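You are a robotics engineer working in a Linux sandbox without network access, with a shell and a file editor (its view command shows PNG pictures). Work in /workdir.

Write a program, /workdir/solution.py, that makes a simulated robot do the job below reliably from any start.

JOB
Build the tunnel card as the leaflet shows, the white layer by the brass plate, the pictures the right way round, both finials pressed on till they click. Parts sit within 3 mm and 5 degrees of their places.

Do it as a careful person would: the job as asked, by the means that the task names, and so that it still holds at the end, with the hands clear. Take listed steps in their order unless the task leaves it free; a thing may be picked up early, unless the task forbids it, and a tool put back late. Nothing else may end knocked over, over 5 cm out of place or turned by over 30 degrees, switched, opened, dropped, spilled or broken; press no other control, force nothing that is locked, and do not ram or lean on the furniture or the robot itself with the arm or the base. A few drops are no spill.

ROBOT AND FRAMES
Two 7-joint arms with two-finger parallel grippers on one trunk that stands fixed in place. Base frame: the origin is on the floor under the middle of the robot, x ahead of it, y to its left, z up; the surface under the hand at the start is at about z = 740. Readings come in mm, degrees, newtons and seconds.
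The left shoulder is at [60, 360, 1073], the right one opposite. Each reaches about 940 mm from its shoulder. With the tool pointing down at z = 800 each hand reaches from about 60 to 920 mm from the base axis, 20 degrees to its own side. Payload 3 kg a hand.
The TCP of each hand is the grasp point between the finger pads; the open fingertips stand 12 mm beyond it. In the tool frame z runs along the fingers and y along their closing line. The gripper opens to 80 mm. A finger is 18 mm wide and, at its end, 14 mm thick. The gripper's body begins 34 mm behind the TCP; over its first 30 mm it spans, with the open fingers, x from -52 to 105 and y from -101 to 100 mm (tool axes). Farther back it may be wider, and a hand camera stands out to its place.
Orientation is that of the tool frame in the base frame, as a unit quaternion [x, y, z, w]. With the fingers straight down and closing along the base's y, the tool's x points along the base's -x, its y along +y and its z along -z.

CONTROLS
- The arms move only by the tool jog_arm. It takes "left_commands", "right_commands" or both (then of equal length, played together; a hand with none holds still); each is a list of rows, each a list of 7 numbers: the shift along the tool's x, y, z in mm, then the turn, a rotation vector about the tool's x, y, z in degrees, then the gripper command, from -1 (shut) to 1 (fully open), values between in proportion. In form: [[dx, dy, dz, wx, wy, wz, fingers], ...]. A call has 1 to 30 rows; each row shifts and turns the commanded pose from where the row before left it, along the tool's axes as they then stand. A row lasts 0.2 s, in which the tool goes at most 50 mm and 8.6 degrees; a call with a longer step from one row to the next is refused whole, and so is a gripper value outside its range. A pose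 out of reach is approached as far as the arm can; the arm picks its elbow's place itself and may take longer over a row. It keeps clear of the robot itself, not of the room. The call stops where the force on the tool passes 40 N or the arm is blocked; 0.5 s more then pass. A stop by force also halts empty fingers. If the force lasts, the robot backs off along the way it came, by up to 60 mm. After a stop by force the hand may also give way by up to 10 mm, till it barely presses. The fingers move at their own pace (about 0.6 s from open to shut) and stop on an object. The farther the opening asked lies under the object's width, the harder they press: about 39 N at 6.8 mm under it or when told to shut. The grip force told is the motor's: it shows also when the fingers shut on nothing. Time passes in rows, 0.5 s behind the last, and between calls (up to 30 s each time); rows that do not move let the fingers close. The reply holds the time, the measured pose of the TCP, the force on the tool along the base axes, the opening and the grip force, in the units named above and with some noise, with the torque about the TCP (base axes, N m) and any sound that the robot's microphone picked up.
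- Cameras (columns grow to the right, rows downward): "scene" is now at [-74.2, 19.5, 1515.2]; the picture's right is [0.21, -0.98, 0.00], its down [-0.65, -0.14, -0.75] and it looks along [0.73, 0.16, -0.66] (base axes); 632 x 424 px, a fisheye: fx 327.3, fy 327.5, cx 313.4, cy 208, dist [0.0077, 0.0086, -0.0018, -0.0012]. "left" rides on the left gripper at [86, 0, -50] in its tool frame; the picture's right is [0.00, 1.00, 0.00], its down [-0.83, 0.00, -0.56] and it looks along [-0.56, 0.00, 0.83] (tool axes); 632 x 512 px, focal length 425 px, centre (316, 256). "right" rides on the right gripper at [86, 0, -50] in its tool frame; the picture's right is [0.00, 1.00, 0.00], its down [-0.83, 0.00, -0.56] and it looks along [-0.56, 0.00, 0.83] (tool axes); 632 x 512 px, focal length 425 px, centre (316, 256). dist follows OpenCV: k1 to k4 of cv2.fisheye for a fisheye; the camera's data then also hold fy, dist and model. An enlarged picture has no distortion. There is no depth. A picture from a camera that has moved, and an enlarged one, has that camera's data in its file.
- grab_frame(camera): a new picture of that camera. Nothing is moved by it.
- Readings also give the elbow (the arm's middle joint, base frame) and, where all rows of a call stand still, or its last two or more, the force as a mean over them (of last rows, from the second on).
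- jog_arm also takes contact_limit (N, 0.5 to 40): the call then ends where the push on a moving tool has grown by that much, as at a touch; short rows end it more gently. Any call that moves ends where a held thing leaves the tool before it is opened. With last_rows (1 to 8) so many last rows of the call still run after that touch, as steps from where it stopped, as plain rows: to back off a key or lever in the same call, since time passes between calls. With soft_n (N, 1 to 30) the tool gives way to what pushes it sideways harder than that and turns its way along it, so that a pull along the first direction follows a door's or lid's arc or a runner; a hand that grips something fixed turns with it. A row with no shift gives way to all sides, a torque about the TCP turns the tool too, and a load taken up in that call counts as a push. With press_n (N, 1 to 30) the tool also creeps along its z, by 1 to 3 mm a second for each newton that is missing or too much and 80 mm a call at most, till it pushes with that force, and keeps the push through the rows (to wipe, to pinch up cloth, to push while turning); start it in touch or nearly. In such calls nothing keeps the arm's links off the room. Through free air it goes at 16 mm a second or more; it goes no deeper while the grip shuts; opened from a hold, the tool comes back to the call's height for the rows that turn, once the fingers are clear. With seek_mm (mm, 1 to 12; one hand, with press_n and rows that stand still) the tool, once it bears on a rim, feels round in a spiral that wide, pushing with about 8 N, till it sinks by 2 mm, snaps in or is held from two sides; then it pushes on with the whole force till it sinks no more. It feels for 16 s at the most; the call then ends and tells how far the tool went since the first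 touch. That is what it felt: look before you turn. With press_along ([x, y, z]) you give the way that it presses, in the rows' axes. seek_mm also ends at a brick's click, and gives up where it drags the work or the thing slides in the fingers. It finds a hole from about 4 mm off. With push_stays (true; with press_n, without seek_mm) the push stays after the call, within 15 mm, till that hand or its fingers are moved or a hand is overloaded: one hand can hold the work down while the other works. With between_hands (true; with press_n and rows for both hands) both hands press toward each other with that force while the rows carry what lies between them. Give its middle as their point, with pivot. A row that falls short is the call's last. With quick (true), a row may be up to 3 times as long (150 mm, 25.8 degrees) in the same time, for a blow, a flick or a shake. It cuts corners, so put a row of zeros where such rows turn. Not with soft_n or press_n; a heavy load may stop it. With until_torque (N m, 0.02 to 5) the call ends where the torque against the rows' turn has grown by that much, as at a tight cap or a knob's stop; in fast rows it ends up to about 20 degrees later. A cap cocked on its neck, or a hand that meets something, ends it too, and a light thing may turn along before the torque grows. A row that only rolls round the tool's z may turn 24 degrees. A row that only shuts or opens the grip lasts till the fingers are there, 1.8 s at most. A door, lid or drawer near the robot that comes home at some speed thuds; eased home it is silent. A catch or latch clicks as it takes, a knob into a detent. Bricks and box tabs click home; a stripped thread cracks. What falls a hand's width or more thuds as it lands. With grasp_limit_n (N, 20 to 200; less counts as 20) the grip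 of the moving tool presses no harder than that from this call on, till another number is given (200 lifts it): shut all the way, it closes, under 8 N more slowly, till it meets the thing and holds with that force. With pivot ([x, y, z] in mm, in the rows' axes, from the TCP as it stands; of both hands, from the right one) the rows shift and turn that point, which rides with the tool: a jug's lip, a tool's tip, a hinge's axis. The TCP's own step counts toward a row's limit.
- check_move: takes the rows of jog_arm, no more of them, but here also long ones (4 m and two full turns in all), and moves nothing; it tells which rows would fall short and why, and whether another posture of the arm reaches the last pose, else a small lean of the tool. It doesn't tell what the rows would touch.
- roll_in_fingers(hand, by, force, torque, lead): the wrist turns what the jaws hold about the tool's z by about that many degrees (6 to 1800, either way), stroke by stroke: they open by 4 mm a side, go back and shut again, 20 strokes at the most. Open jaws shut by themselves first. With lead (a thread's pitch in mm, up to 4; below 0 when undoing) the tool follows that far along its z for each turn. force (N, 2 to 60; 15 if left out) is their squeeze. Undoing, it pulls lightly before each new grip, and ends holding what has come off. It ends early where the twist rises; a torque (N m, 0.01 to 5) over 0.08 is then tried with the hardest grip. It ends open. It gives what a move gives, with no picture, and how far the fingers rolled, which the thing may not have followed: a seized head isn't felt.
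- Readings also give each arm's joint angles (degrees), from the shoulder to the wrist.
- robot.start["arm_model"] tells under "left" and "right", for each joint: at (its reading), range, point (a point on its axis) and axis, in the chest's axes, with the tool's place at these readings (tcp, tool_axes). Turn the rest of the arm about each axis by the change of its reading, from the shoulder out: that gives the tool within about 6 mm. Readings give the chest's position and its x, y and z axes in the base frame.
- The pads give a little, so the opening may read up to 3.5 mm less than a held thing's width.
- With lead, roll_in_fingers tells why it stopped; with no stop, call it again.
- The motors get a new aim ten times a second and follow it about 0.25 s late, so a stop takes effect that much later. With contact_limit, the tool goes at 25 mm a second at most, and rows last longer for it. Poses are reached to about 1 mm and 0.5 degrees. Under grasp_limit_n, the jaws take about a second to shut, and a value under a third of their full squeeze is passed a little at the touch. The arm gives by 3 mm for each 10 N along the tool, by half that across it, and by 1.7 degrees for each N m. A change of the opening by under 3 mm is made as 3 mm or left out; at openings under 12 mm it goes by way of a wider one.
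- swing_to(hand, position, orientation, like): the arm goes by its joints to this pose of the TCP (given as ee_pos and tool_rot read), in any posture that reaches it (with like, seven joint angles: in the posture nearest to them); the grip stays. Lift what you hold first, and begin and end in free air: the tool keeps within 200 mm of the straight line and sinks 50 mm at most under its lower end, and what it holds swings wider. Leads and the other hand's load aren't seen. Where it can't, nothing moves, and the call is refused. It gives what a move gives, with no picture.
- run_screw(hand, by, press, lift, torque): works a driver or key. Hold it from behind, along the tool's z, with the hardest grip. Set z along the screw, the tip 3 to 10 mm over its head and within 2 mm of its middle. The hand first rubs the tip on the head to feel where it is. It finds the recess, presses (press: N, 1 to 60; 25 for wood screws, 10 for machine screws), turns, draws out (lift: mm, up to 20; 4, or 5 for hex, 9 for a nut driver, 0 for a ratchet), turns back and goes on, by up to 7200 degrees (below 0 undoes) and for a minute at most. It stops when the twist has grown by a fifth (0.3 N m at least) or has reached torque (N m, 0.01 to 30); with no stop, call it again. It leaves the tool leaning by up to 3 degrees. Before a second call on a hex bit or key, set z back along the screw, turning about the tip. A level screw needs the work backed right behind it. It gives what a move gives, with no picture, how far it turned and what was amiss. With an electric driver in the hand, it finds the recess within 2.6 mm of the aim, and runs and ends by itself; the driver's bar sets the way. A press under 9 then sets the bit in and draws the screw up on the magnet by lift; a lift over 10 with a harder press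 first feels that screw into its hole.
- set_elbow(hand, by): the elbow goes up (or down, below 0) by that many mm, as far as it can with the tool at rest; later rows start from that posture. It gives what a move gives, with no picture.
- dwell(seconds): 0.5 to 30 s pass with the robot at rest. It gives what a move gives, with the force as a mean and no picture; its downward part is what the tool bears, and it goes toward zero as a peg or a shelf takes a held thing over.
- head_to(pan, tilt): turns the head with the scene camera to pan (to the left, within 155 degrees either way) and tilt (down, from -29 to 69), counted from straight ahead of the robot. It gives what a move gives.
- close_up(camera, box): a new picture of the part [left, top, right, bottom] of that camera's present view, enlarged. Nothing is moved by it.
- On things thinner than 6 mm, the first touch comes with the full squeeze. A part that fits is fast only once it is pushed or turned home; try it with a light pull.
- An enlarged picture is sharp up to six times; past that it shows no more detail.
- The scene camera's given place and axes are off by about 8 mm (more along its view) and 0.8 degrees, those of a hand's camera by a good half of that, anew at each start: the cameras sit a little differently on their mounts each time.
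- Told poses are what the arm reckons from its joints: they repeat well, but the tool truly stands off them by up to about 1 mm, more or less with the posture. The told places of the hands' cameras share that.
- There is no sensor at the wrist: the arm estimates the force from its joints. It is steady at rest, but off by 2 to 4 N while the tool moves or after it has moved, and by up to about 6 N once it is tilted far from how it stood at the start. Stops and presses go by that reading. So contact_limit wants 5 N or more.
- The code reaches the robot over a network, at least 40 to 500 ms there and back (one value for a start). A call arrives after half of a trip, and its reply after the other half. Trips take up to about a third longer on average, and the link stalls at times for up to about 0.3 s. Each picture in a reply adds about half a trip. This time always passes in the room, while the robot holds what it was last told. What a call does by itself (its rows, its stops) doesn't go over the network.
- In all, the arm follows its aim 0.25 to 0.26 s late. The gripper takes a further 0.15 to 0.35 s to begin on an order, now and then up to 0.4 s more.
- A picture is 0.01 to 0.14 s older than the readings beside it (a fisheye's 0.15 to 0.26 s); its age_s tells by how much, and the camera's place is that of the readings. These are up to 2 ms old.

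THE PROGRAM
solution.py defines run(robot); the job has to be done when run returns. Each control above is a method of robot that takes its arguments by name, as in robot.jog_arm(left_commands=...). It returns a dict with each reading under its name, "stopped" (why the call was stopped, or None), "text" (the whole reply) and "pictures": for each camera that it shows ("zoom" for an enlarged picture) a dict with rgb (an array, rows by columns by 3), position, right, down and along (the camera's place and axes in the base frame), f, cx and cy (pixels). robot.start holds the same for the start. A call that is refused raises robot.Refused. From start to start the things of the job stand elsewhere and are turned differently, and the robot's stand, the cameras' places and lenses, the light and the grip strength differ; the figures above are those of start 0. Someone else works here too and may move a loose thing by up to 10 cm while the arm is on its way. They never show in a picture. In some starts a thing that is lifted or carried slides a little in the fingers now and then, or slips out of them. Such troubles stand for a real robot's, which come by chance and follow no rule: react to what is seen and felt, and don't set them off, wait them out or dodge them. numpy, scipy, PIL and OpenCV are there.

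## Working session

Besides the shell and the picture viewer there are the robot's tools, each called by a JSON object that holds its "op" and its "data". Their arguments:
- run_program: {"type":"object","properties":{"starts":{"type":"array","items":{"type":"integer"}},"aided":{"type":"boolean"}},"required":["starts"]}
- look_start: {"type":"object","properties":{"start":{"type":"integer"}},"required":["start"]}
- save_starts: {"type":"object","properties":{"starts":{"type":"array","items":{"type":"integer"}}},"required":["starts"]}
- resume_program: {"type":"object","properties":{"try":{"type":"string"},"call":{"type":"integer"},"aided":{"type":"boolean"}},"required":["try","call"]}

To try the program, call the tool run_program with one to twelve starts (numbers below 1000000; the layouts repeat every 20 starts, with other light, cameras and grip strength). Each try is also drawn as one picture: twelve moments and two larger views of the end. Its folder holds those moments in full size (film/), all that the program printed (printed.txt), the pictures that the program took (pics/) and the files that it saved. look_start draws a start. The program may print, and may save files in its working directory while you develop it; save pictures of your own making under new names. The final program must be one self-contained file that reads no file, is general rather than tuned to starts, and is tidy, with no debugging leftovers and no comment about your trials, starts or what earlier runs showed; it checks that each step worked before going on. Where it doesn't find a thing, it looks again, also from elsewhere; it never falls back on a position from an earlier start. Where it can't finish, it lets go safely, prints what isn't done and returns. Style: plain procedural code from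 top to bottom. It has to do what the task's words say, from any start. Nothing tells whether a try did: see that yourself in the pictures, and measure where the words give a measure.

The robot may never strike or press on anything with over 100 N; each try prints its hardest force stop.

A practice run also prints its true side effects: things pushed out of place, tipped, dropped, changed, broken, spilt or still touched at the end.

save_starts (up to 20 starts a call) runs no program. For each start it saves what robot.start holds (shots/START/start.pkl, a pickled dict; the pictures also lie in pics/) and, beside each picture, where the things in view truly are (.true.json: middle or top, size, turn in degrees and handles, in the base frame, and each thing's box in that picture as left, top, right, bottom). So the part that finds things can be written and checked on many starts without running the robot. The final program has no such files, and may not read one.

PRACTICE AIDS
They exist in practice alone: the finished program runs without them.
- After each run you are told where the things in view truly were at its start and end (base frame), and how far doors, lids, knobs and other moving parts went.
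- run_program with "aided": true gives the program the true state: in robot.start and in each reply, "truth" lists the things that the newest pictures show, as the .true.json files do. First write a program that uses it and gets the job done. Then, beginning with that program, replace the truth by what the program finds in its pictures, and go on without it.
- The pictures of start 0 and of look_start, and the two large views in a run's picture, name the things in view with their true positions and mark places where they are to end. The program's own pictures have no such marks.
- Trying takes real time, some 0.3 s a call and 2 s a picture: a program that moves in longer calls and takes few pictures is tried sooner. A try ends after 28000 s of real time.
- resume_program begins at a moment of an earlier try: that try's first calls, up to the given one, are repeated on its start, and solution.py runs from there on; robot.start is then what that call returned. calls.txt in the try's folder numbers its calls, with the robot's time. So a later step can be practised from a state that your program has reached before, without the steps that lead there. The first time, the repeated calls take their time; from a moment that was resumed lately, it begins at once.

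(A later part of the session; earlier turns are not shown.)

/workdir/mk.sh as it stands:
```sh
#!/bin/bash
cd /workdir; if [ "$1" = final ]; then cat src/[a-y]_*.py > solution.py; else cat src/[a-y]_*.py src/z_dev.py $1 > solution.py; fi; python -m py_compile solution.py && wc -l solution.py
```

```bash
cd /workdir && cat src/c_see.py src/d_find.py
```

```text
# ---------------------------------------------------------------- pictures and edge fits

MOUNT = frame((86, 0, -50), (0, -34.2, 0)) @ frame(turn=(0, 0, 90))  # a hand's camera in the tool frame


def eye_pose(target, distance, yaw, elevation):
    """The tool pose whose camera faces the target, looking along that yaw and so steeply down."""
    pose = down((0, 0, 0), yaw, 55.8 - elevation)
    eye = pose @ MOUNT
    pose[:3, 3] = target - distance * eye[:3, 2] - eye[:3, 3]
    return pose


def view_from(hand, pose):
    """The data of the hand's camera at this tool pose, and the hands that may stand in its way."""
    hands = [(pose, hand_boxes(width(hand))[:5]), (tool(OTHER[hand]), hand_boxes(width(OTHER[hand])))]
    return {'hand': hand, 'eye': pose @ MOUNT @ S.mount_error[hand], 'f': 425, 'centre': np.array([316, 256]),
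            'size': np.array([632, 512]), 'hands': hands}


def picture(hand, points=None):
    """A view from the hand's camera, enlarged on the points if there are any."""
    view = view_from(hand, tool(hand))
    if points is None:
        shot = S.robot.grab_frame(camera=hand)['pictures'][hand]
    else:
        uv = np.clip(pixels(view, points), 0, view['size'])
        least = max(1 / 6, 85 / norm(points - view['eye'][:3, 3], axis=1).min())
        half = view['centre'] * min(1, max(least, *(np.ptp(uv, axis=0) * 1.1 + 30) / view['size']))
        middle = np.clip((uv.min(0) + uv.max(0)) / 2, half, view['size'] - half)
        box = np.rint(np.r_[middle - half, middle + half]).astype(int).tolist()
        shot = S.robot.close_up(camera=hand, box=box)['pictures']['zoom']
    told = frame(shot['position'])
    told[:3, :3] = Rotation.from_matrix(np.column_stack([shot['right'], shot['down'], shot['along']])).as_matrix()
    return {**view, 'told': told, 'eye': told @ S.mount_error[hand], 'f': shot['f'],
            'centre': np.array([shot['cx'], shot['cy']]), 'size': np.array(shot['rgb'].shape[1::-1]),
            'image': cv2.GaussianBlur(shot['rgb'].astype(np.float32), (0, 0), 0.7)}


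def viewpoint(hand, names, distance, wish):
    """The tool pose that suits the arm, shows most of the parts, and meets the wish (a cost of yaw and elevation)."""
    points = np.vstack([apply(S.pose[name], skin(name, 20)) for name in names])
    target, options = (points.min(0) + points.max(0)) / 2, []
    outward = heading(target - shoulder(hand))
    for turn, elevation, far in itertools.product(range(-105, 106, 15), (30, 42, 54, 66), (0, 60)):
        wanted = eye_pose(target, distance + far, outward + turn, elevation)
        pose = above_all(hand, wanted)
        beyond = apply(pose, corners(hand_boxes(80)))[:, 0].max() - S.back
        cost = strain(hand, pose) + wish(outward + turn, elevation) + abs(turn) / 100 + far / 60 + S.rng.random() * S.setbacks
        cost += (pose[2, 3] - wanted[2, 3]) / 20 + max(0, beyond) / 3 + max(0, 250 - arm_gap(hand, pose)) / 3
        options.append((cost + 10 * (1 - in_sight(view_from(hand, pose), points, solids(skip=names)).mean()), pose))
    return min(options, key=lambda option: option[0])[1]


def look_round(hand, names, distance, count, enlarged=True):
    """Views of the parts from so many different sides."""
    if S.held[OTHER[hand]] not in names:
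        park(OTHER[hand])
    views = []

    def wish(yaw, elevation):
        return abs(elevation - 54) / 20 + sum(max(0, 55 - abs(wrap(yaw - heading(view['eye'][:, 2])))) / 8 for view in views)

    for _ in range(count):
        cross_over(hand, viewpoint(hand, names, distance, wish))
        views.append(picture(hand, outline(names) if enlarged else None))
    return views


def pixels(view, points):
    d = apply(inv(view['eye']), points)
    return view['centre'] + view['f'] * d[..., :2] / np.maximum(d[..., 2:], 1)


def sample(image, uv):
    """The image's values at these pixel places; uv has three axes."""
    uv = (uv - 0.5).astype(np.float32)
    return cv2.remap(image, uv[..., 0], uv[..., 1], cv2.INTER_LINEAR, borderMode=cv2.BORDER_REPLICATE)


def in_sight(view, points, blockers):
    """Which of the points lie in the picture with nothing in front of them."""
    uv = pixels(view, points)
    seen = ((uv > 3) & (uv < view['size'] - 3)).all(1)
    for pose, boxes in blockers + view['hands']:
        eye = apply(inv(pose), view['eye'][:3, 3])
        rays = apply(inv(pose), points[seen])[:, None] - eye + 1e-9
        t0, t1 = (boxes[:, 0::2] + 0.05 - eye) / rays, (boxes[:, 1::2] - 0.05 - eye) / rays
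        enter, leave = np.minimum(t0, t1).max(2), np.maximum(t0, t1).min(2)
        seen[seen] = ~((enter < leave) & (enter < 1) & (leave > 0)).any(1)
    return seen


def post_edges(post, eye):
    """The outline and the rims of a round post, as they show from the eye."""
    x, y, outline = post
    facing = math.atan2(eye[1] - y, eye[0] - x)
    angles = facing + np.linspace(-0.5, 1.5, 17) * math.pi
    rings = [np.column_stack([x + r * np.cos(angles), y + r * np.sin(angles), np.full(17, z)]) for r, z in outline]
    edges = [(a[i], b[i]) for a, b in zip(rings, rings[1:]) for i in (0, 8)]
    for ring, whole in ((rings[0], eye[2] > outline[0][1]), (rings[-1], eye[2] < outline[-1][1])):
        edges += list(zip(ring[:16 if whole else 8], ring[1:]))
    return np.array(edges)


def visible_pieces(view, poses, blockers):
    """The parts' edges that show in the view, cut into short pieces (base frame)."""
    edges = []
    for name, pose in poses.items():
        eye = apply(inv(pose), view['eye'][:3, 3])
        edges += [apply(pose, e) for e in (SHAPES[name]['edges'], *(post_edges(p, eye) for p in SHAPES[name]['posts']))]
    edges = np.vstack(edges)
    uv, length = pixels(view, edges), norm(edges[:, 1] - edges[:, 0], axis=1)
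    counts = np.ceil(np.minimum(norm(uv[:, 1] - uv[:, 0], axis=1) / 28, length / 1.5)).astype(int)
    which = np.repeat(np.arange(len(edges)), counts)
    number = np.arange(len(which)) - np.repeat(np.cumsum(counts) - counts, counts)
    along = (number[:, None] + (0.1, 0.9)) / counts[which, None]
    pieces = edges[which, :1] + (edges[which, 1:] - edges[which, :1]) * along[..., None]
    uv = pixels(view, pieces)
    own = [(pose, SHAPES[name]['boxes']) for name, pose in poses.items()]
    seen = in_sight(view, pieces.reshape(-1, 3), own + blockers).reshape(-1, 2).all(1)
    return pieces[seen & (norm(uv[:, 1] - uv[:, 0], axis=1) > 1.5)]


def edge_profiles(view, pieces, offsets):
    """For each piece: its middle and normal in the picture, and how strong an edge is at each offset across it."""
    ends = pixels(view, pieces)
    run = ends[:, 1] - ends[:, 0]
    normals = run[:, ::-1] * (-1, 1) / (norm(run, axis=1, keepdims=True) + 1e-9)
    across = normals[:, None] * np.pad(offsets, 2, 'reflect', reflect_type='odd')[:, None]
    colours = sum(sample(view['image'], (ends[:, 0] + run * t)[:, None] + across) for t in np.linspace(0, 1, 7)) / 7
    contrast = norm(colours[:, 4:] - colours[:, :-4], axis=2) / ((colours[:, 4:] + colours[:, :-4]).mean(2) / 2 + 25)
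    return ends.mean(1), normals, contrast


def nearest_edges(view, pieces, reach):
    """For each piece: the nearest edge point in the picture, the normal, and a weight that is 0 if there is none."""
    offsets = np.arange(-reach, reach + 0.1, 0.5)
    middles, normals, c = edge_profiles(view, pieces, offsets)
    peak = (c[:, 1:-1] >= c[:, :-2]) & (c[:, 1:-1] > c[:, 2:]) & (c[:, 1:-1] > 0.035)
    weights = peak * c[:, 1:-1] / (c[:, 1:-1] + 0.15)
    i, k = np.arange(len(c)), (weights * np.exp(-2 * (offsets[1:-1] / reach) ** 2)).argmax(1)
    left, top, right = c[i, k], c[i, k + 1], c[i, k + 2]
    offset = offsets[k + 1] + np.clip(0.25 * (left - right) / np.minimum(left - 2 * top + right, -1e-6), -0.5, 0.5)
    return middles + normals * offset[:, None], normals, weights[i, k]


def best_change(x, step, slopes, strength, offsets):
    """Random search, ever finer, for the change of x that lays most pieces on edges."""
    rng, best = np.random.default_rng(0), np.zeros((1, 6))
    pitch = offsets[1] - offsets[0]
    spread = norm(slopes, axis=1).mean() / pitch
    while True:
        size = max(1, int(step * spread / 4))
        blurred = gaussian_filter1d(maximum_filter1d(strength, size, axis=1), size / 2, axis=1)
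        tries = np.vstack([best, best[rng.integers(len(best), size=3000)] + step * rng.normal(size=(3000, 6))])
        k = np.clip(np.rint((tries @ slopes.T - offsets[0]) / pitch).astype(int), 0, len(offsets) - 1)
        score = blurred[np.arange(len(slopes)), k].mean(1) - 0.002 * ((x + tries) ** 2).sum(1)
        best = tries[np.argsort(-score)[:40]]
        if step * spread < 1.2:
            return best[0]
        step *= 0.6


def fit(views, poses, sigma, about):
    """Moves the parts together till their edges match the views.

    sigma tells how far they may be off along and round the axes of the frame `about`.
    Returns the motion and the share of their edges that the pictures then bear out.
    """
    blockers, x = solids(skip=poses), np.zeros(6)

    def motion(x):
        return about @ twist(x * sigma) @ inv(about)

    def sighting(view, reach):
        pieces = visible_pieces(view, {name: motion(x) @ pose for name, pose in poses.items()}, blockers)
        if len(pieces) < 6:
            return None
        points, normals, weights = nearest_edges(view, pieces, reach)
        middles = pixels(view, pieces).mean(1)
        nudged = [pixels(view, apply(motion(x + 0.01 * d) @ inv(motion(x)), pieces)).mean(1) for d in np.eye(6)]
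        return view, pieces, ((np.array(nudged) - middles) * normals).sum(2).T / 0.01, ((points - middles) * normals).sum(1), weights

    for step, reach in ((1.3, 3), (0.6, 3), (0.3, 3), (0, 6), (0, 3), (0, 3)):
        seen = [s for s in (sighting(view, reach) for view in views) if s]
        if not seen:
            return np.eye(4), 0.0
        slopes, gaps, weights = (np.concatenate([s[i] for s in seen]) for i in (2, 3, 4))
        if step:
            offsets = np.arange(-120, 121) * max(0.5, step * norm(slopes, axis=1).mean() / 50)
            contrast = np.vstack([edge_profiles(view, pieces, offsets)[2] for view, pieces, *_ in seen])
            x = x + best_change(x, step, slopes, contrast / (contrast + 0.15), offsets)
            continue
        for _ in range(4):
            trust = weights / (1 + (4 * gaps / reach) ** 2) * min(1, 40 * len(seen) / len(gaps))
            change = np.linalg.solve(slopes.T * trust @ slopes + np.eye(6), slopes.T * trust @ gaps - x)
            x, gaps = x + change, gaps - slopes @ change
    return motion(x), float(np.mean((weights > 0) & (np.abs(gaps) < 1.5)))


def measure(views, names, sigma, about=None, least=0.6):
    """Corrects the poses of these parts by the views; tells whether they show them there."""
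    poses = {name: S.pose[name] for name in names}
    motion, share = fit(views, poses, sigma, poses[names[0]] if about is None else about)
    if share < least:
        return False
    S.pose.update({name: motion @ pose for name, pose in poses.items()})
    return True
# ---------------------------------------------------------------- searching for a part

# Colours against the table's, as logarithms (brightness, red over green, green over blue): mean and spread.
COLOURS = {'plinth': ((-0.35, 0.04, -0.18), (0.35, 0.09, 0.13)), 'bar': ((-0.38, 0.06, -0.16), (0.3, 0.08, 0.12)),
           'side': ((-0.42, 0.09, 0.02), (0.45, 0.09, 0.16)), 'finial': ((-0.55, -0.52, -1.3), (0.6, 0.2, 0.33)),
           'yellow': ((-0.6, -0.05, 1.4), (0.6, 0.35, 0.65)), 'purple': ((-0.6, 0.22, -1.05), (0.6, 0.2, 0.35)),
           'red': ((-0.85, 1, 0.05), (0.7, 0.37, 0.35)), 'blue': ((-0.8, -0.65, -1.15), (0.7, 0.35, 0.4)),
           'green': ((-0.8, -0.85, 0.4), (0.7, 0.35, 0.35)), 'white': ((0.2, -0.22, -0.42), (0.45, 0.11, 0.16)),
           'table': ((0, 0, 0), (0.3, 0.08, 0.13))}
BENCH = np.array([(300, -520, TABLE), (930, 460, TABLE + 130)])  # the room in which parts are looked for


def table_colour(views):
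    logs = np.log(np.vstack([view['image'][::4, ::4].reshape(-1, 3) for view in views]) + 8)
    warmth = logs[:, 0] - logs[:, 2]
    return np.median(logs[warmth >= np.median(warmth)], axis=0)


def likeness(view, name):
    """For each pixel, how well it has the part's colour."""
    logs = np.log(view['image'] + 8) - S.table_colour[view['hand']]
    tint = np.dstack([logs.mean(2), logs[..., 0] - logs[..., 1], logs[..., 1] - logs[..., 2]])
    mean, spread = COLOURS.get(kind(name)) or COLOURS[name.split()[0]]
    return np.exp(-0.5 * (((tint - mean) / spread) ** 2).sum(2)).astype(np.float32)


def edge_maps(view):
    """How clear an edge each pixel shows, for eight directions; the edges of known parts are left out."""
    gx, gy = (cv2.Sobel(view['image'], -1, *order) / 4 for order in ((1, 0), (0, 1)))
    level = view['image'].mean(2) + 25
    unknown = np.ones(level.shape, np.uint8)
    if S.pose:
        for a, b in pixels(view, visible_pieces(view, S.pose, [])).astype(int):
            cv2.line(unknown, a, b, 0, 4)
    maps = []
    for angle in np.arange(8) * math.pi / 8:
        c, s = math.cos(angle), math.sin(angle)
        contrast = (norm(gy * c - gx * s, axis=2) - 0.7 * norm(gx * c + gy * s, axis=2)) / level
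        maps.append(np.clip((contrast - 0.04) / 0.12, 0, 1) * unknown)
    return np.dstack(maps).astype(np.float32)


def novelty(view, earlier):
    """For each pixel, 1 where it shows something that an earlier view from the same place did not, else a little."""
    grid = np.dstack(np.meshgrid(*map(np.arange, view['size']))) + 0.5
    points = apply(view['eye'], 450 * np.dstack([(grid - view['centre']) / view['f'], np.ones(grid.shape[:2])]))
    now, then = np.log(view['image'] + 20), np.log(sample(earlier['image'], pixels(earlier, points)) + 20)
    now -= np.median(now - then, axis=(0, 1))
    excess = np.maximum(now - cv2.dilate(then, np.ones((5, 5))), cv2.erode(then, np.ones((5, 5))) - now).max(2)
    return 0.2 + 0.8 * cv2.dilate(np.float32(cv2.blur(excess, (3, 3)) > 0.08), np.ones((11, 11)))


def depth_map(view):
    """For each pixel, how far off the nearest known part or hand is."""
    depth = np.full(view['size'][::-1], 9999, np.float32)
    for pose, boxes in solids() + view['hands']:
        for box in boxes:
            points = apply(pose, corners([box]))
            distances = apply(inv(view['eye']), points)[:, 2]
            if distances.min() > 10:
                covered = cv2.fillConvexPoly(np.zeros(depth.shape, np.uint8), cv2.convexHull(pixels(view, points).astype(np.int32)), 1)
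                depth[(covered > 0) & (depth > distances.mean())] = distances.mean()
    return depth


def probes(name):
    """For each octant that an eye may be in, the ends of pieces of the part's edges that it sees."""
    pieces = []
    for signs in itertools.product((-1, 1), repeat=3):
        along = -np.array(signs) / math.sqrt(3)
        eye = frame(centre(name) - 400 * along, Rotation.align_vectors([along], [(0, 0, 1)])[0].as_rotvec(degrees=True))
< truncated lines 281-309 >
...unt, least)


def guesses(name, views, anyhow, hints):
    """Poses in which the part might be, best first: standing as it was laid out, or lying anyhow.

    Many trial poses are strewn over the bench, most where its colour shows and near the hints.
    Those that lie best on its colour and on edges are varied, in ever smaller steps.
    """
    views = [{**view, 'depth': depth_map(view)} for view in views]
    inside, outside, pieces = skin(name, 32) - centre(name), halo(name, 24) - centre(name), probes(name)
    box = extent(name) - centre(name)
    box = corners([np.column_stack([box.min(0), box.max(0)]).ravel()])
    radius, enough = norm(box[0]), min(2, len(views))
    colours = [likeness(view, name) for view in views]
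    colours = [c * (1 - 0.8 * cv2.blur(c, (int(radius) + 20,) * 2)) * view.get('new', 1) for view, c in zip(views, colours)]
    edges = [edge_maps(view) * np.atleast_3d(np.float32(view.get('new', 1))) for view in views]

    def colour_score(turns, places, points, blur):
        return mean_over([look_up(view, cv2.GaussianBlur(c, (0, 0), blur), turns, places, points)
                          for view, c in zip(views, colours)], len(points) * enough)

    def edge_score(turns, places, reach):
        readings, disc = [], cv2.getStructuringElement(cv2.MORPH_ELLIPSE, (reach * 2 - 1,) * 2)
        for view, e in zip(views, edges):
            e = cv2.GaussianBlur(cv2.dilate(e, disc), (0, 0), reach / 2)
            e -= 0.7 * cv2.blur(e.mean(2), (25, 25))[..., None]
            octant = (np.einsum('nij,ni->nj', turns, view['eye'][:3, 3] - places) > 0) @ (4, 2, 1)
            readings.append(look_up(view, e, turns, places, pieces[octant]))
        return mean_over(readings, 56 * enough)

    def settle(turns, places):
        """Lifts the trial poses out of the table; a standing part has its known height."""
        lowest = (turns[:, 2] @ box.T).min(1)
        places[:, 2] = np.maximum(places[:, 2], TABLE - lowest) if anyhow else TABLE + STANDS_ON[kind(name)] - lowest
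        return places

    n, rng = 90000, S.rng
    places = rng.uniform(*BENCH, (n, 3))
    if not anyhow:
        places = settle(np.eye(3)[None], places)
    weight = colour_score(np.eye(3)[None].repeat(n, 0), places, np.zeros((1, 3)), radius / 4) ** 2 + 1e-9
    places = places[rng.choice(n, n, p=weight / weight.sum())] + rng.normal(size=(n, 3)) * radius / 8
    yaws, upright = rng.uniform(0, 360, n), np.zeros(n, bool)
    for i, hint in enumerate(hints):
        near = np.arange(i, n // 3, len(hints))
        places[near, :2] = apply(hint, centre(name))[:2] + rng.normal(size=(len(near), 2)) * rng.choice((20, 50), (len(near), 1))
        near = near[::1 + anyhow]
        yaws[near], upright[near] = rng.normal(heading(hint[:, 0]), 5, len(near)), True
    turns = Rotation.from_euler('z', yaws[:, None], degrees=True).as_matrix()
    if anyhow:
        square = Rotation.create_group('O').as_matrix()[rng.integers(24, size=n)]
        askew = Rotation.from_rotvec(rng.normal(size=(n, 3)) * rng.choice((0, 0.15, 0.6), (n, 1))).as_matrix()
        turns = turns @ np.where(upright[:, None, None], np.eye(3), square) @ askew
        places[:, 2] -= 120 * (rng.random(n) < 0.4)
    places = settle(turns, places)
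    best = np.argsort(-colour_score(turns, places, inside[:12], 4) - 0.1 * rng.random(n))[:n // 3]
    turns, places = turns[best], places[best]
    for reach in (8, 6, 5, 4, 3, 2, 2):
        if reach < 8:
            fresh = (np.arange(len(places) * 30) % 30 > 0)[:, None]
            change = rng.normal(size=(len(fresh), 6)) * fresh * reach * rng.uniform(0.3, 1.1, (len(fresh), 1))
            change[:, 3:] *= np.array((anyhow, anyhow, 1)) / max(radius, 30)
            turns = Rotation.from_rotvec(change[:, 3:]).as_matrix() @ turns.repeat(30, 0)
            places = settle(turns, places.repeat(30, 0) + change[:, :3])
        score = edge_score(turns, places, reach) + 0.9 * colour_score(turns, places, inside, reach / 2)
        order = np.argsort(0.7 * colour_score(turns, places, outside, reach / 2) - score)
        cells = np.rint(np.hstack([places / 12, turns[:, :, 2] * 2, turns[:, :, 0] * 2 * (radius > 20)]))[order]
        order = order[np.sort(np.unique(cells, axis=0, return_index=True)[1])]
        regions = np.rint(places[order, :2] / (radius + 10)) @ (1, 1000)
        rank = np.array([np.sum(regions[:i] == region) for i, region in enumerate(regions[:3000])])
        best = order[np.sort(np.argsort(rank // (reach * 3), kind='stable')[:reach * 45])]
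        turns, places = turns[best], places[best]
    found = []
    for turn, place in zip(turns, places):
        if all(norm(place - apply(other, centre(name))) > max(radius / 3, 14) for other in found):
            found.append(frame(place, Rotation.from_matrix(turn).as_rotvec(degrees=True)) @ frame(-centre(name)))
    return found


def patchiness(name, pose, views):
    """How far the edges along one of the part's axes are missing, as they are where wood grain mimics the others."""
    found, sought = np.full(3, 3.0), np.full(3, 3.0)
    for view in views:
        pieces = visible_pieces(view, {name: pose}, solids(skip=[name]))
        if len(pieces):
            points, _, weights = nearest_edges(view, pieces, 3)
            axes = abs((pieces[:, 1] - pieces[:, 0]) @ pose[:3, :3]).argmax(1)
            found += np.bincount(axes, (weights > 0) & (norm(points - pixels(view, pieces).mean(1), axis=1) < 2), 3)
            sought += np.bincount(axes, minlength=3)
    return max(0, 0.5 - min(found / sought))


def doubt(name, pose, views):
    """What speaks against a pose.

    The part floats, or lies inside another; its colour is not there, or spreads round a finial as paint does.
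    """
    points, others, on, beside = apply(pose, skin(name, 300)), solids(skip=[name]), [0.0], [0.0]
    floats = name not in S.held.values() and points[:, 2].min() > TABLE + 35 and not within(points, others, 12).any()
    overlap = within(apply(pose, skin(name, 300, inside=True)), others, 0).mean()
    against = 0.3 * floats + 2 * max(0, overlap - 0.15) + (patchiness(name, pose, views) if kind(name) in ('side', 'bar') else 0)
    for view in views:
        like = likeness(view, name)
        seen = in_sight(view, points, [(pose, SHAPES[name]['boxes']), *others])
        on += list(sample(like, pixels(view, points)[None])[0, seen])
        if kind(name) == 'finial' and seen.any():
            ring = apply(pose, centre(name)) + circle(0, 0, 14, 24) @ view['eye'][:3, :2].T
            beside += list(sample(like, pixels(view, ring)[None])[0, in_sight(view, ring, others)] > 0.03)
    return against + 2 * max(0, 0.27 - np.mean(on)) + max(0, np.mean(beside) - 0.1)


def facing(name, pose, views):
    """From -1 to 1: how far a layer's colour follows its skyline rather than that of the layer turned round."""
    if len(SKYLINES.get(name, ())) < 3:
        return 0.0
    x, z = np.mgrid[-48:49, -72:-14].reshape(2, -1)
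    own, mirrored = (np.interp(u, *np.transpose(SKYLINES[name])) for u in (x, -x))
    telling, found = (z < own - 0.5) & (z > mirrored + 0.5), []
    for view in views:
        eye = apply(inv(pose), view['eye'][:3, 3])
        y = np.full(len(x), -1.5 * np.sign(eye[1]) * np.sign(eye[2] + 60))
        pair = [apply(pose, np.column_stack([u, y, z])[telling]) for u in (x, -x)]
        seen = in_sight(view, pair[0], solids(skip=[name])) & in_sight(view, pair[1], solids(skip=[name]))
        solid, clear = (sample(likeness(view, name), pixels(view, points)[None])[0] > 0.03 for points in pair)
        found.append((abs(eye[1]) / norm(eye)) ** 2 * np.array([solid[seen].sum() - clear[seen].sum(), seen.sum() + 20]))
    return np.divide(*np.sum(found, axis=0))


def best_fit(name, guess, views, sigma, flips):
    """Fits the part near the guess, also turned end for end; returns the best pose and how well the views bear it out."""
    middle, options = frame(centre(name)), []
    for flip in [(0, 0, 0), *flips]:
        pose = guess @ middle @ frame(turn=flip) @ inv(middle)
        motion, share = fit(views, {name: pose}, sigma, pose @ middle)
        as_laid_out = pose[2, 2] + pose[0, 1] * (kind(name) == 'layer')
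        options.append((share + 0.02 * as_laid_out + 0.4 * facing(name, motion @ pose, views), motion @ pose, share))
    _, pose, share = max(options, key=lambda option: option[0])
    return pose, share - doubt(name, pose, views)


def ratings(name, pose, views, slack):
    """How well each view by itself bears the pose out, given so much slack."""
    sigma, against = np.multiply((1, 1, 1, 0.4, 0.4, 0.4), slack), doubt(name, pose, views)
    return [fit([view], {name: pose}, sigma, pose)[1] - against for view in views]


def candidates(name, views, anyhow, hints=()):
    """Poses of the part that the views bear out, each with its rating, best first."""
    sigma = (3, 3, 3, 3, 3, 3) if anyhow else (4, 4, 1, 1.5 * (kind(name) == 'layer'), 0, 4)
    flips = [(0, 0, 180)] * (kind(name) in ('side', 'layer')) + [(180, 0, 0), (0, 180, 0)] * anyhow
    if kind(name) == 'finial':
        sigma, flips = (2, 2, 3, 9 * anyhow, 9 * anyhow, 0), [(180, 0, 0)]
    twins = [pose for other, pose in S.pose.items() if other != name and kind(other) == kind(name)]
    free = [pose for pose in guesses(name, views, anyhow, hints) if all(apart(name, pose, twin) > 10 for twin in twins)]
    rated = [best_fit(name, guess, views, sigma, flips) for guess in free[:8 if anyhow or kind(name) == 'finial' else 5]]
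    return sorted([(pose, share - 0.02 * rank) for rank, (pose, share) in enumerate(rated)], key=lambda option: -option[1])


def survey(earlier=()):
    """Wide views of the bench by both hands: from fresh places, or from those of an earlier survey, to see what is new."""
    views, spots = [], ((540, 150, 0, 62), (720, 150, 0, 62), (700, 170, -45, 50), (620, -40, -70, 50))
    for (hand, spot), before in itertools.zip_longest(itertools.product(SIGN, spots), earlier):
        if S.held[hand]:
            continue
        x, y, yaw, elevation = spot + S.rng.uniform(-1, 1, 4) * (20, 30, 8, 4)
        fresh = eye_pose((x, SIGN[hand] * y, TABLE + 30), 450, SIGN[hand] * yaw, elevation)
        if S.grip[hand] < 1:
            fingers(hand, 80)
        travel(hand, before['hands'][0][0] if before else fresh)
        views.append(picture(hand))
        if before:
            views[-1]['new'] = novelty(views[-1], before)
        S.table_colour[hand] = table_colour([view for view in views if view['hand'] == hand])
    S.overview = views
    return views


def nearer_hand(name):
    """The free hand whose shoulder is nearer to the part."""
    return min(SIGN, key=lambda hand: norm(S.pose[name][:3, 3] - shoulder(hand)) + 1000 * bool(S.held[hand]))


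def close_fits(name, pose, views):
    """Fits of a loose part to close views, the likeliest first, each with its rating."""
    all_flips = [(0, 0, 180), (180, 0, 0), (0, 180, 0)]
    if kind(name) == 'finial':  # its outline tells little of its axis
        middle, back = frame(apply(pose, centre(name))), frame(-centre(name))
        lying = [middle @ frame(turn=(0, 0, yaw)) @ frame(turn=(0, 90, 0)) @ back for yaw in (0, 45, 90, 135)]
        starts = [(middle @ back, (4, 4, 4, 0, 0, 0))] + [(guess, (4, 4, 4, 15, 15, 0)) for guess in [pose, *lying]]
    elif tilt(pose) < 8:
        starts = [(pose, (4, 4, 2, 2, 1, 3)), (pose, (6, 6, 6, 4, 4, 4))]
    else:
        starts = [(pose, (3, 3, 3, 3, 3, 3)), (pose, (6, 6, 6, 5, 5, 5))]
    if apart(name, pose, goals(name)[0]) < 16:
        starts.insert(0, (goals(name)[0], (1, 1, 3, 0.5, 1, 0.5)))
    flips = all_flips[1:2] if kind(name) == 'finial' else all_flips[:1 if tilt(pose) < 8 else 3]
    for guess, sigma in starts:
        found, rating = best_fit(name, guess, views, sigma, flips)
        yield found, max(rating, min(ratings(name, found, views, 0.7)))


def inspect(name):
    """Measures a loose part closely from two sides; tells whether it is there."""
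    views, best = look_round(nearer_hand(name), [name], 250, 2), 0.76 if kind(name) == 'finial' or 'white' in name else 0.62
    found = False
    for pose, rating in close_fits(name, S.pose[name], views):
        if rating > best:
            S.pose[name], best, found = pose, rating, True
        if best > 0.8:
            break
    return found


def confirm(name, options):
    """Inspects the best few of these poses till the part is found in one."""
    tried = []
    for pose, rating in sorted(options, key=lambda option: -option[1]):
        if rating > 0.55 and len(tried) < 3 and all(norm(untwist(inv(pose) @ other)) > 12 for other in tried):
            tried.append(pose)
            S.pose[name] = pose
            if inspect(name):
                return True
            del S.pose[name]
    return False


def locate(name):
    """Makes sure where a loose part is; if it is not where it was, searches the bench, then the likeliest spots from nearer."""
    if name in S.pose and len(S.tried) != 3 and inspect(name):
        return
    if name in S.pose:
        S.hints[name].append(S.pose.pop(name))
    hints = S.hints[name][-2:]
    S.searches += 1
    views = survey(S.first_survey if hints and S.searches % 2 else ())
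    options = candidates(name, views, False, hints + kin(name)) + candidates(name, views, True, hints)
    if confirm(name, options):
        return
    for spot in [pose for pose, _ in sorted(options, key=lambda option: -option[1])[:1]] + hints[:1]:
        S.pose[name] = raised(spot, min(0, TABLE + 60 - apply(spot, centre(name))[2]))
        nearer = look_round(nearer_hand(name), [name], 300, 3, enlarged=False)
        if confirm(name, candidates(name, nearer, True, [S.pose.pop(name)])):
            return
    raise Setback(f'the {name} was not found')


def kin(name):
    """The poses of the other loose parts of the same kind; such parts are laid out side by side."""
    return [pose for other, pose in S.pose.items() if kind(other) == kind(name) and other not in [name, *S.built]]


def free_spot():
    """A place within reach of both hands with bare table all round it."""
    known = outline([name for name in S.pose if name not in S.held.values()])
    known = np.vstack([known, *(apply(pose, corners(boxes)) for pose, boxes in S.holders)])
    spots = np.array([(x, y, TABLE) for x in range(420, 600, 20) for y in range(-200, 201, 25)])
    disc = np.array([(*point, 0) for radius in (20, 45, 70) for point in circle(0, 0, radius, 12)])
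    points, bare = (spots[:, None] + disc).reshape(-1, 3), 0
    for view in S.overview:
        shown = sample(likeness(view, 'table'), pixels(view, points)[None])[0] > 0.2
        bare = np.maximum(bare, shown & in_sight(view, points, []))
    room = norm((spots[:, None] - known)[..., :2], axis=2).min(1)
    cost = 300 * (1 - bare.reshape(len(spots), -1).mean(1)) - np.minimum(room, 140) + norm(spots - (480, 0, TABLE), axis=1) / 5
    return spots[cost.argmin()]
```

```bash
cd /workdir && cat src/e_card.py
```

```text
# ---------------------------------------------------------------- the plinth and the cameras

def calibrate(hand):
    """Finds how the hand's camera really sits, from views of the plinth from several sides."""
    sightings, outward = [], heading(S.pose['plinth'][:3, 3] - shoulder(hand))
    park(OTHER[hand])
    for turn, steep, distance in ((-75, 54, 200), (-30, 42, 330), (30, 66, 190), (75, 54, 300)):
        cross_over(hand, viewpoint(hand, ['plinth'], distance,
                                   lambda yaw, elevation: abs(yaw - outward - turn) / 8 + abs(elevation - steep) / 8))
        view = picture(hand, outline(['plinth']) * 1.3 - 0.3 * S.pose['plinth'][:3, 3])
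        motion, share = fit([view], {'plinth': S.pose['plinth']}, (9, 9, 5, 0.5, 0.5, 3), S.pose['plinth'])
        if share < 0.7:
            raise Setback('the plinth is not where it was')
        seen = motion @ S.pose['plinth']
        pieces = visible_pieces(view, {'plinth': seen}, solids(skip=['plinth']))
        sightings.append((view, apply(inv(seen), pieces.mean(1)), *nearest_edges(view, pieces, 3)))

    def plinth_at(x):
        return frame((*seen[:2, 3] + x[:2], TABLE + 20), (0, 0, heading(seen[:2, 0]) + x[2]))

    def residuals(x):
        """x: the plinth's place, the mount's error, and a small error of the arm in each view."""
        out = [x[3:9] / (5, 5, 5, 0.6, 0.6, 0.6)]
        for (view, model, points, normals, weights), wobble in zip(sightings, x[9:].reshape(-1, 6)):
            uv = pixels({**view, 'eye': view['told'] @ twist(x[3:9] + wobble)}, apply(plinth_at(x), model))
            out += [((uv - points) * normals).sum(1) * np.sqrt(weights) / 0.5, wobble / (0.3, 0.3, 0.3, 0.06, 0.06, 0.06)]
        return np.concatenate(out)

    x = least_squares(residuals, np.zeros(9 + 6 * len(sightings))).x
    x = least_squares(residuals, x, loss='soft_l1').x
    if np.abs(x[9:].reshape(-1, 6)[:, :3]).max() > 1.5:
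        raise Setback('the views of the plinth disagree')
    S.mount_error[hand], S.pose['plinth'] = twist(x[3:9]), plinth_at(x)
    return [{**view, 'eye': view['told'] @ S.mount_error[hand]} for view, *_ in sightings]


def face_the_plate(views):
    """Turns the plinth's frame so that the brass plate is on its -y face."""
    evidence = []
    for view, y in itertools.product(views, (-52, 52)):
        eye = apply(inv(S.pose['plinth']), view['eye'][:3, 3])
        spots = apply(S.pose['plinth'], [(x, y, -9) for x in (-12, -4, 4, 12, -45, -35, 35, 45)])
        if eye[1] / y > 1.8 and in_sight(view, spots, solids()).all():
            red = sample(view['image'], pixels(view, spots)[None])[0, :, 0]
            shines = np.median(red[:4]) / np.median(red[4:])
            evidence.append(np.clip(shines - 1.4, -0.4, 0.8) * np.sign(y))
    if abs(sum(evidence)) < 0.25:
        raise Setback('the brass plate was not made out')
    if sum(evidence) > 0:
        S.pose['plinth'] = S.pose['plinth'] @ frame(turn=(0, 0, 180))


def take_stock():
    """Finds the plinth, sets the cameras right by it, and notes roughly where the other parts are."""
    S.pose, views = {}, survey()
    found = [option for view in views[0::4] + views[1::4] for option in candidates('plinth', [view], False)[:1]]
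    S.pose['plinth'] = max(found, key=lambda option: option[1])[0]
    S.back = S.pose['plinth'][0, 3] + 130
    face_the_plate(calibrate('left') + calibrate('right'))
    S.overview = S.first_survey = views = [{**view, 'eye': view['told'] @ S.mount_error[view['hand']]} for view in views]
    for name in list(PLACES)[1:]:
        for pose, rating in candidates(name, views, False, kin(name))[:1]:
            if rating > 0.7:
                S.pose[name] = pose
    if {'top bar', 'first side'} <= set(S.pose) and (inv(S.pose['top bar']) @ S.pose['first side'])[1, 3] < 0:
        S.pose['top bar'] = S.pose['top bar'] @ frame(turn=(0, 0, 180))  # its rest reaches on under the sides, toward +y
    S.holders = [(pose, HOLDERS[kind(name)]) for name, pose in S.pose.items() if kind(name) in HOLDERS]
    S.back = max(S.back, outline([name for name in S.pose if kind(name) != 'finial'])[:, 0].max() + 30)
    S.built = ['plinth']


# ---------------------------------------------------------------- the card

def goals(name):
    """The poses that are right for the part on the card."""
    turns = {'bar': (0, 180), 'finial': range(0, 360, 30)}.get(kind(name), (0,))
    return [S.pose['plinth'] @ PLACES[name] @ frame(turn=(0, 0, turn)) for turn in turns]


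def misfit(name):
    """How the part stands off its place: sideways, upward, and by angle."""
    d = min((untwist(inv(goal) @ S.pose[name]) for goal in goals(name)), key=norm)
    return norm(d[:2]), d[2], norm(d[3:]) * (kind(name) != 'finial') + tilt(S.pose[name]) / 3 * (kind(name) == 'finial')


def in_place(name):
    aside, up, angle = misfit(name)
    return aside < 2.2 and abs(up) < 1.8 and angle < 2.2


def settle_card(plinth):
    """Notes the plinth's pose, and that of the parts on it."""
    S.pose['plinth'] = plinth
    S.pose.update({name: goals(name)[0] for name in S.built})


def anchored(view):
    """The view, with its eye shifted so that it shows the card where that is known to be."""
    card = {name: S.pose[name] for name in S.built}
    motion, share = fit([view], card, (2, 2, 1.2, 0.15, 0.15, 1), S.pose['plinth'])
    if share < 0.6:
        raise Setback('the card does not look as it should')
    return {**view, 'eye': inv(motion) @ view['eye']}


def find_card():
    """Measures the plinth anew, and searches for it if it has been moved; returns the close views."""
    was = S.pose['plinth']
    for attempt in range(2):
        views = look_round(nearer_hand('plinth'), S.built, 320, 3)
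        if measure(views, S.built, (5, 5, 0.4, 0, 0, 3), least=0.7) or measure(views, ['plinth'], (5, 5, 0.4, 0, 0, 3)):
            settle_card(S.pose['plinth'])
            return views
        if attempt == 0:
            for name in S.built:
                del S.pose[name]
            found = candidates('plinth', survey(), False, [was])
            plinth = found[0][0] if found else was
            settle_card(plinth @ frame(turn=(0, 0, 180 * (plinth[:2, 0] @ was[:2, 0] < 0))))
    settle_card(was)
    raise Setback('the card was not found')


def audit():
    """Looks the card over from the top down; a part that is not seen in its place no longer counts as built."""
    views = [anchored(view) for view in find_card()]
    for name in S.built[:0:-1]:
        if measure(views, [name], (1, 1, 2, 0.5, 1, 0.5), least=0.5 + doubt(name, S.pose[name], views)) and in_place(name):
            S.pose[name] = goals(name)[0]
            if kind(name) == 'bar':  # it locks in, and hides, all that is under it
                return
        else:
            S.built.remove(name)
```

```bash
cd /workdir && cat src/f_hold.py
```

```text
# ---------------------------------------------------------------- taking a part and changing the grip on it

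Pinch = collections.namedtuple('Pinch', 'grip thickness opening cost')  # grip: the tool's pose in the part's frame
X, Y, Z = np.eye(3)
MEETING = (490, 0, TABLE + 250)  # where the hands pass a part between them
PITCHES = range(-40, 31, 10)  # at which the fingertips still reach the table
SLANT_LIMIT = {'side': 36, 'layer': 24, 'bar': 24, 'finial': 15}  # of the tool, as it sets the part in


def jaws(point, along, closing, depth, thickness, room, cost=0, pitches=range(-60, 61, 15)):
    """Pinches of a point: the fingers come along one axis, pitched about their closing line, and reach depth past it."""
    for y, pitch in itertools.product((closing, -closing), pitches):
        pose = frame(point)
        pose[:3, :3] = np.column_stack([np.cross(y, along), y, along])
        grip = pose @ frame(turn=(0, -pitch, 0)) @ frame((0, 0, depth - 12))
        yield Pinch(grip, thickness, thickness + room, cost + abs(pitch) / 6)


def pinches(name):
    """All the ways to take hold of the part."""
    ways, signs = [], (1, -1)
    if kind(name) == 'finial':
        for (x, y), aside in itertools.product(circle(0, 0, 1, 24)[:12], (0, 4, -4)):
            pitches = (0, 10, -10) if aside else range(-180, 180, 10)
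            ways += jaws((aside * y, -aside * x, -10), -Z, x * X + y * Y, 2.5, 16, 12, 2 * abs(aside), pitches)
        for aside in (0, 4, -4):
            ways += jaws((0, aside, -7.5), X, Z, 5.5, 15, 12, abs(aside))
    elif kind(name) == 'bar':
        for x, depth in itertools.product((0, 20, -20, 38, -38), (5, 2.5)):
            ways += jaws((x, 0, -3), -Z, Y, depth, 20, 20, abs(x) / 10 + 5 - depth)
        for a, b in itertools.product(signs, signs):
            ways += [*jaws((66 * a, 30 * b, -3), -a * X, Z, 6, 6, 22), *jaws((64 * a, 37 * b, -3), -b * Y, Z, 6, 6, 22)]
            ways += jaws((64 * a, 32 * b, -3), -Z, X, 2.5, 18, 14)
    elif kind(name) == 'side':
        ways += [*jaws((0, 0, -6), -Z, X, 12, 11, 19, 0, range(-60, 61, 10)), *jaws((0, 0, -91), Z, X, 6, 10, 19)]
        for a, b in itertools.product(signs, signs):
            ways += [*jaws((0, 38 * a, -50 + 22 * b), -a * Y, X, 8, 11, 19), *jaws((0, 28 * a, -6), -Z, X, 8, 11, 19, 4)]
            ways += jaws((0, 0, -99), a * X, Y, 4 + b, 60, 14, 1 - b, range(-45, 46, 15))
        for a in signs:
            ways += jaws((-2.5, 0, 11), a * X, Y, 2.5, 5, 12, 10, range(-45, 46, 15))
    else:
        for x in (0, 22, -22, 45, -45):
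            ways += [*jaws((x, 0, -8), -Z, Y, 7, 3, 27, abs(x) / 6), *jaws((x, 0, -79), Z, Y, 6, 3, 20)]
            ways += jaws((x, 0, -5), -Z, Y, 5, 3, 11, abs(x) / 6 + 8)
        for a, z in itertools.product(signs, (-20, -42, -64)):
            ways += jaws((55 * a, 0, z), -a * X, Y, 6, 3, 16)
        for a, b, depth in itertools.product(signs, signs, (1.2, 8) if SKYLINES[name] else ()):
            for z in (-27, -37, -47):
                ways += jaws((55 * a, 0, z), b * Y, X, depth, 10, 11, (8 - depth) / 2)
            for x in (12, 36):
                ways += jaws((x * a, 0, -6.35), b * Y, Z, depth, 12.7, 11, (8 - depth) / 2, (0, 15, -15))
    return ways


def between_jaws(pinch):
    """Points in the room that the fingers sweep as they shut."""
    return list(itertools.product((-9, 0, 9), np.linspace(-0.5, 0.5, 9) * pinch.opening, (-10, -3, 4, 11)))


def best_goal(hand, name, grip):
    """The goal that is easiest to reach with this grip, and its cost; 100 if the part can't be set in like this."""
    if norm(grip[:3, 3]) > 33 or slant(grip) > SLANT_LIMIT[kind(name)]:
        return None, 100

    def cost(goal):
        return max(strain(hand, goal @ grip), strain(hand, raised(goal @ grip, 110))) + backward(goal @ grip)

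    goal = min(goals(name), key=cost)
    return goal, min(cost(goal), 100)


def backward(pose):
    """A cost for a tool pose whose camera stands out toward the leaflet."""
    return max(0, pose[0, 0]) * max(0, pose[0, 3] - 700) / 30


def onward(hand, name, grip):
    """The cost of all that is left to do once the hand holds the part like this."""
    if kind(name) == 'finial':
        pitch = heading(-grip[2, [2, 0]])
        to_stand_up = 45 if abs(grip[2, 1]) > 0.7 else max(0, pitch - PITCHES[-1], PITCHES[0] - pitch) / 3
        return min(best_goal(hand, name, grip)[1], 50 + to_stand_up)
    in_the_way = apply(grip, corners(hand_boxes(20)))[:, 2].max() - 20
    return min(best_goal(hand, name, grip)[1], 45 + max(0, in_the_way) / 5)


def leaning(name, grip, lean):
    """The part's pose once the jaws have turned it by this much: a layer in its slot about its foot, else about the grip."""
    pose = S.pose[name]
    if kind(name) == 'layer' and tilt(pose) < 8:
        upright = frame(apply(pose, (0, 0, -84)), (0, 0, heading(pose[:2, 0])))
        return upright @ frame(turn=(lean / 4, 0, 0)) @ frame((0, 0, 84))
    return pose @ grip @ frame((0, 0, 7), (lean, 0, 0)) @ frame((0, 0, -7)) @ inv(grip)


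def alike(a, b):
    """From 1 for two tool poses that pinch the same spot in the same way down to 0 for quite different ones."""
    return max(0, 1 - norm((a - b)[:3, 3]) / 80 - norm((a - b)[:3, 2]) - norm(np.cross(a[:3, 1], b[:3, 1])))


def cheapest(options, extra):
    """Of options that begin with their cost, the best one when a dear-to-reckon extra cost is added."""
    best, least = None, math.inf
    for option in sorted(options, key=lambda option: option[0])[:1500]:
        if option[0] < least and (cost := option[0] + extra(*option[1:])) < least:
            best, least = option[1:], cost
    if best is None:
        raise Setback('no way to hold the part was found')
    return best


def plan(name):
    """Chooses the hand, the pinch and the lean that suit both the part's present place and its goal."""
    pose, middle, options = S.pose[name], frame(centre(name)), []
    if kind(name) == 'finial':
        S.pose[name] = frame(pose[:3, 3], (0, 0, heading(pose[:2, 2]))) @ frame(turn=(0, tilt(pose), 0))
    if kind(name) == 'bar' and tilt(pose) > 90:
        S.pose[name] = pose @ middle @ frame(turn=(180, 0, 0)) @ inv(middle)
    for pinch in pinches(name):
        rest = {}
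        for lean in (0, 12, -12, 20, -20, 28, -28) if pinch.thickness < 7 else (0, 8, -8) if kind(name) == 'layer' else (0,):
            at = leaning(name, pinch.grip, lean) @ pinch.grip
            if slant(at) > 100 or apply(at, corners(hand_boxes(pinch.opening)))[:, 2].min() < TABLE - 4:
                continue
            rest = rest or {hand: onward(hand, name, pinch.grip) + 3 * S.parked[hand] for hand in SIGN}
            cost = pinch.cost + abs(lean) * 0.9 + max(0, slant(at) + 5 - SLANT_LIMIT[kind(name)]) * 0.6 + backward(at)
            cost += sum(40 * alike(at, tried) for tried in S.tried)
            for hand in SIGN:
                effort = max(strain(hand, at), strain(hand, at @ frame((0, 0, -30))))
                options.append((cost + effort + rest[hand], hand, pinch, lean))

    def crowding(hand, pinch, lean):
        at, others = leaning(name, pinch.grip, lean) @ pinch.grip, solids(skip=[name])
        near, hits = (sum(clash(at @ frame((0, 0, -back)), pinch.opening, others, margin) for back in (0, 30))
                      + 5 * within(apply(at, between_jaws(pinch)), others, margin - 1).sum() for margin in (3, 0))
        hits += clash(at, pinch.opening, S.holders, -1) / 2 + clash(at, pinch.opening, [(S.pose[name], SHAPES[name]['boxes'])], 1)
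        return 12 * math.sqrt(near) + 25 * math.sqrt(hits)

    return cheapest(options, crowding)


def gripping(hand, slack=0):
    return max(0.5, S.thickness[hand] - 3.8) < width(hand) < S.thickness[hand] + 2 + slack


def check_grip(hand):
    if not gripping(hand):
        raise Setback(f'the {S.held[hand]} is no longer in the fingers')


def close_in(hand, name, pinch, part, lean=0):
    """Goes the last way to the part at this pose and shuts the fingers on it; backs off if that fails."""
    at, S.thickness[hand] = part @ pinch.grip, pinch.thickness
    if not follow(hand, [at @ frame((0, 0, -22))], 10) and feel_toward(hand, at, 5) < (7 if kind(name) == 'finial' else 4):
        if apply(at, (0, 0, 12))[2] < apply(part, extent(name))[:, 2].min() + 1:  # down to what it lies on
            feel_toward(hand, at @ frame((0, 0, 2.5)), 1)
        fingers(hand, 0)
        if gripping(hand, abs(lean) / 6):
            S.held[hand], S.hold[hand] = name, inv(tool(hand)) @ part
            return
        fingers(hand, pinch.opening)
    move(hand, [at @ frame((0, 0, -45))], 15)
    raise Setback(f'the fingers did not get hold of the {name}')


def take(name):
    hand, pinch, lean = plan(name)
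    S.tried.append(leaning(name, pinch.grip, lean) @ pinch.grip)
    fingers(hand, pinch.opening)
    travel(hand, S.tried[-1] @ frame((0, 0, -40)))
    sigma = (1.5, 1.5, 1.5, 0, 0, 0) if kind(name) == 'finial' else (1.5, 1.5, 0.8, 0.7, 0.3, 0.7)
    view = picture(hand, outline([name]))
    shown = in_sight(view, apply(S.pose[name], skin(name, 40)), solids(skip=[name])).mean()
    if not measure([view], [name], sigma, least=0.45) and shown > 0.25:
        raise Setback(f'the {name} is not where it was')
    S.rested, part = S.pose[name], leaning(name, pinch.grip, lean)
    close_in(hand, name, pinch, part, lean)
    move(hand, [frame(25 * part[:3, 2] if tilt(part) < 8 else (25 + 1.5 * abs(lean)) * Z) @ tool(hand)], 8)
    check_grip(hand)
    S.tried.pop()
    S.sure = tilt(S.rested) < 8 or kind(name) == 'finial'


def study(hand, name):
    """Finds out how the part sits in the fingers, even if it has swung round in them."""
    poses = [down(MEETING, yaw) for yaw in range(0, 360, 30)]
    travel(hand, min(poses, key=lambda pose: strain(hand, pose) + norm(untwist(inv(pose) @ tool(hand))[3:]) / 30))
    views = [picture(hand), *look_round(OTHER[hand], [name], 400, 2)]
    check_grip(hand)
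    pads, options = tool(hand) @ frame((0, 0, 7)), []
    for swing in range(-80, 81, 20):
        pose = pads @ frame(turn=(0, swing, 0)) @ inv(pads) @ S.pose[name]
        pose = fit(views, {name: pose}, (5, 1.5, 5, 3, 8, 3), pads)[0] @ pose
        options.append((np.mean(ratings(name, pose, views, 1)) - abs(swing) / 1000, pose))
    share, pose = max(options, key=lambda option: option[0])
    if share < 0.6:
        set_down(hand)
        raise Setback(f'the {name} was not made out in the fingers')
    if facing(name, pose, views) < -0.3:
        pose = pose @ frame(turn=(0, 0, 180))
    S.pose[name], S.hold[hand], S.sure = pose, inv(tool(hand)) @ pose, True


def hand_over(giver, name):
    """Passes the part to the other hand, in a grip that is nearer to the one needed."""
    taker, held, options = OTHER[giver], inv(S.hold[giver]), []
    for pinch in pinches(name):
        wrists = apply(held, WRIST) - apply(pinch.grip, WRIST)
        if norm(wrists) < 270 or pinch.cost > 8:
            continue
        across = frame(turn=Rotation.align_vectors([SIGN[giver] * Y], [wrists])[0].as_rotvec(degrees=True))
        cost = pinch.cost + onward(taker, name, pinch.grip) + 10 * S.rng.random() * min(S.setbacks, 2)
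        for angle in range(0, 360, 20):
            part = frame(MEETING, (0, angle, 0)) @ across @ frame(-centre(name))
            slants = slant(part @ held), slant(part @ pinch.grip)
            if max(slants) < 100:
                options.append((cost + strain(giver, part @ held) + strain(taker, part @ pinch.grip) + sum(slants) / 10, pinch, part))

    def crowding(pinch, part):
        hits = clash(part @ pinch.grip, pinch.opening, [(part @ held, hand_boxes(S.thickness[giver]))], 12)
        return 40 * math.sqrt(hits + clash(part @ pinch.grip, pinch.opening, [(part, SHAPES[name]['boxes'])], 2))

    pinch, part = cheapest(options, crowding)
    travel(giver, part @ held)
    check_grip(giver)
    fingers(taker, pinch.opening)
    for back, sigma in ((120, (3, 3, 3, 2, 2, 2)), (40, (1.5, 1.5, 1.5, 1, 1, 1))):
        cross_over(taker, S.pose[name] @ pinch.grip @ frame((0, 0, -back)))
        if not measure([picture(taker, outline([name]))], [name], sigma, tool(giver), least=0.5):
            raise Setback(f'the {name} has shifted in the fingers')
    close_in(taker, name, pinch, S.pose[name])
    S.held[giver] = None
    fingers(giver, S.thickness[giver] + 14)
    move(giver, [tool(giver) @ frame((0, 0, -120))], 20)


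def set_down(hand):
    """Lays the held part on the bare table, as nearly upright (a finial) or flat as the hand can."""
    name, spot, options = S.held[hand], free_spot(), []
    for yaw, pitch in itertools.product(range(0, 360, 15), PITCHES):
        at = down(spot, yaw, pitch)
        points = apply(at @ S.hold[hand], extent(name))
        lowest = min(points[:, 2].min(), apply(at, corners(hand_boxes(width(hand) + 14)))[:, 2].min())
        at = raised(at, TABLE - lowest)
        awry = tilt(at @ S.hold[hand]) if kind(name) == 'finial' else np.ptp(points[:, 2])
        options.append((strain(hand, at) + awry / 2 + points[:, 2].min() - lowest + abs(pitch) / 20 + clash(at, 30, solids([name])), at))
    at = min(options, key=lambda option: option[0])[1]
    travel(hand, raised(at, 20))
    feel_toward(hand, raised(at, -4), 2)
    S.held[hand] = None
    fingers(hand, width(hand) + 14)
    move(hand, [tool(hand) @ frame((0, 0, -45))], 10)
```

```bash
cd /workdir && ./mk.sh final && awk 'length > 132 {print FILENAME": "FNR": "length}' solution.py && python -m pyflakes solution.py 2>/dev/null | head; grep -n "print(" solution.py; cp solution.py bak/solution_030.py; cp -r src bak/src_030
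```

```text
1564 solution.py
solution.py: 590: 133
solution.py: 677: 135
solution.py: 1334: 134
solution.py: 1363: 137
1536:            print('Setback:', trouble)
1552:            print('Setback:', trouble)
1564:    print('The card is built.' if complete else 'Not done: ' + ', '.join(missing))
```

```bash
cd /workdir && awk 'length > 130 {print FNR": "$0}' solution.py; cat sub.py
```

```text
590:         return view, pieces, ((np.array(nudged) - middles) * normals).sum(2).T / 0.01, ((points - middles) * normals).sum(1), weights
677:                 covered = cv2.fillConvexPoly(np.zeros(depth.shape, np.uint8), cv2.convexHull(pixels(view, points).astype(np.int32)), 1)
1334:                 options.append((cost + strain(giver, part @ held) + strain(taker, part @ pinch.grip) + sum(slants) / 10, pinch, part))
1363:         options.append((strain(hand, at) + awry / 2 + points[:, 2].min() - lowest + abs(pitch) / 20 + clash(at, 30, solids([name])), at))
def sub(p,*pairs):
    p='/workdir/src/'+p;s=open(p).read()
    for a,b in pairs:
        assert a in s,a
        s=s.replace(a,b)
    open(p,'w').write(s)
def between(p,a,b,new):
    p='/workdir/src/'+p;s=open(p).read();i=s.index(a);j=s.index(b,i+1) if b else len(s)
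    open(p,'w').write(s[:i]+new+s[j:])
```

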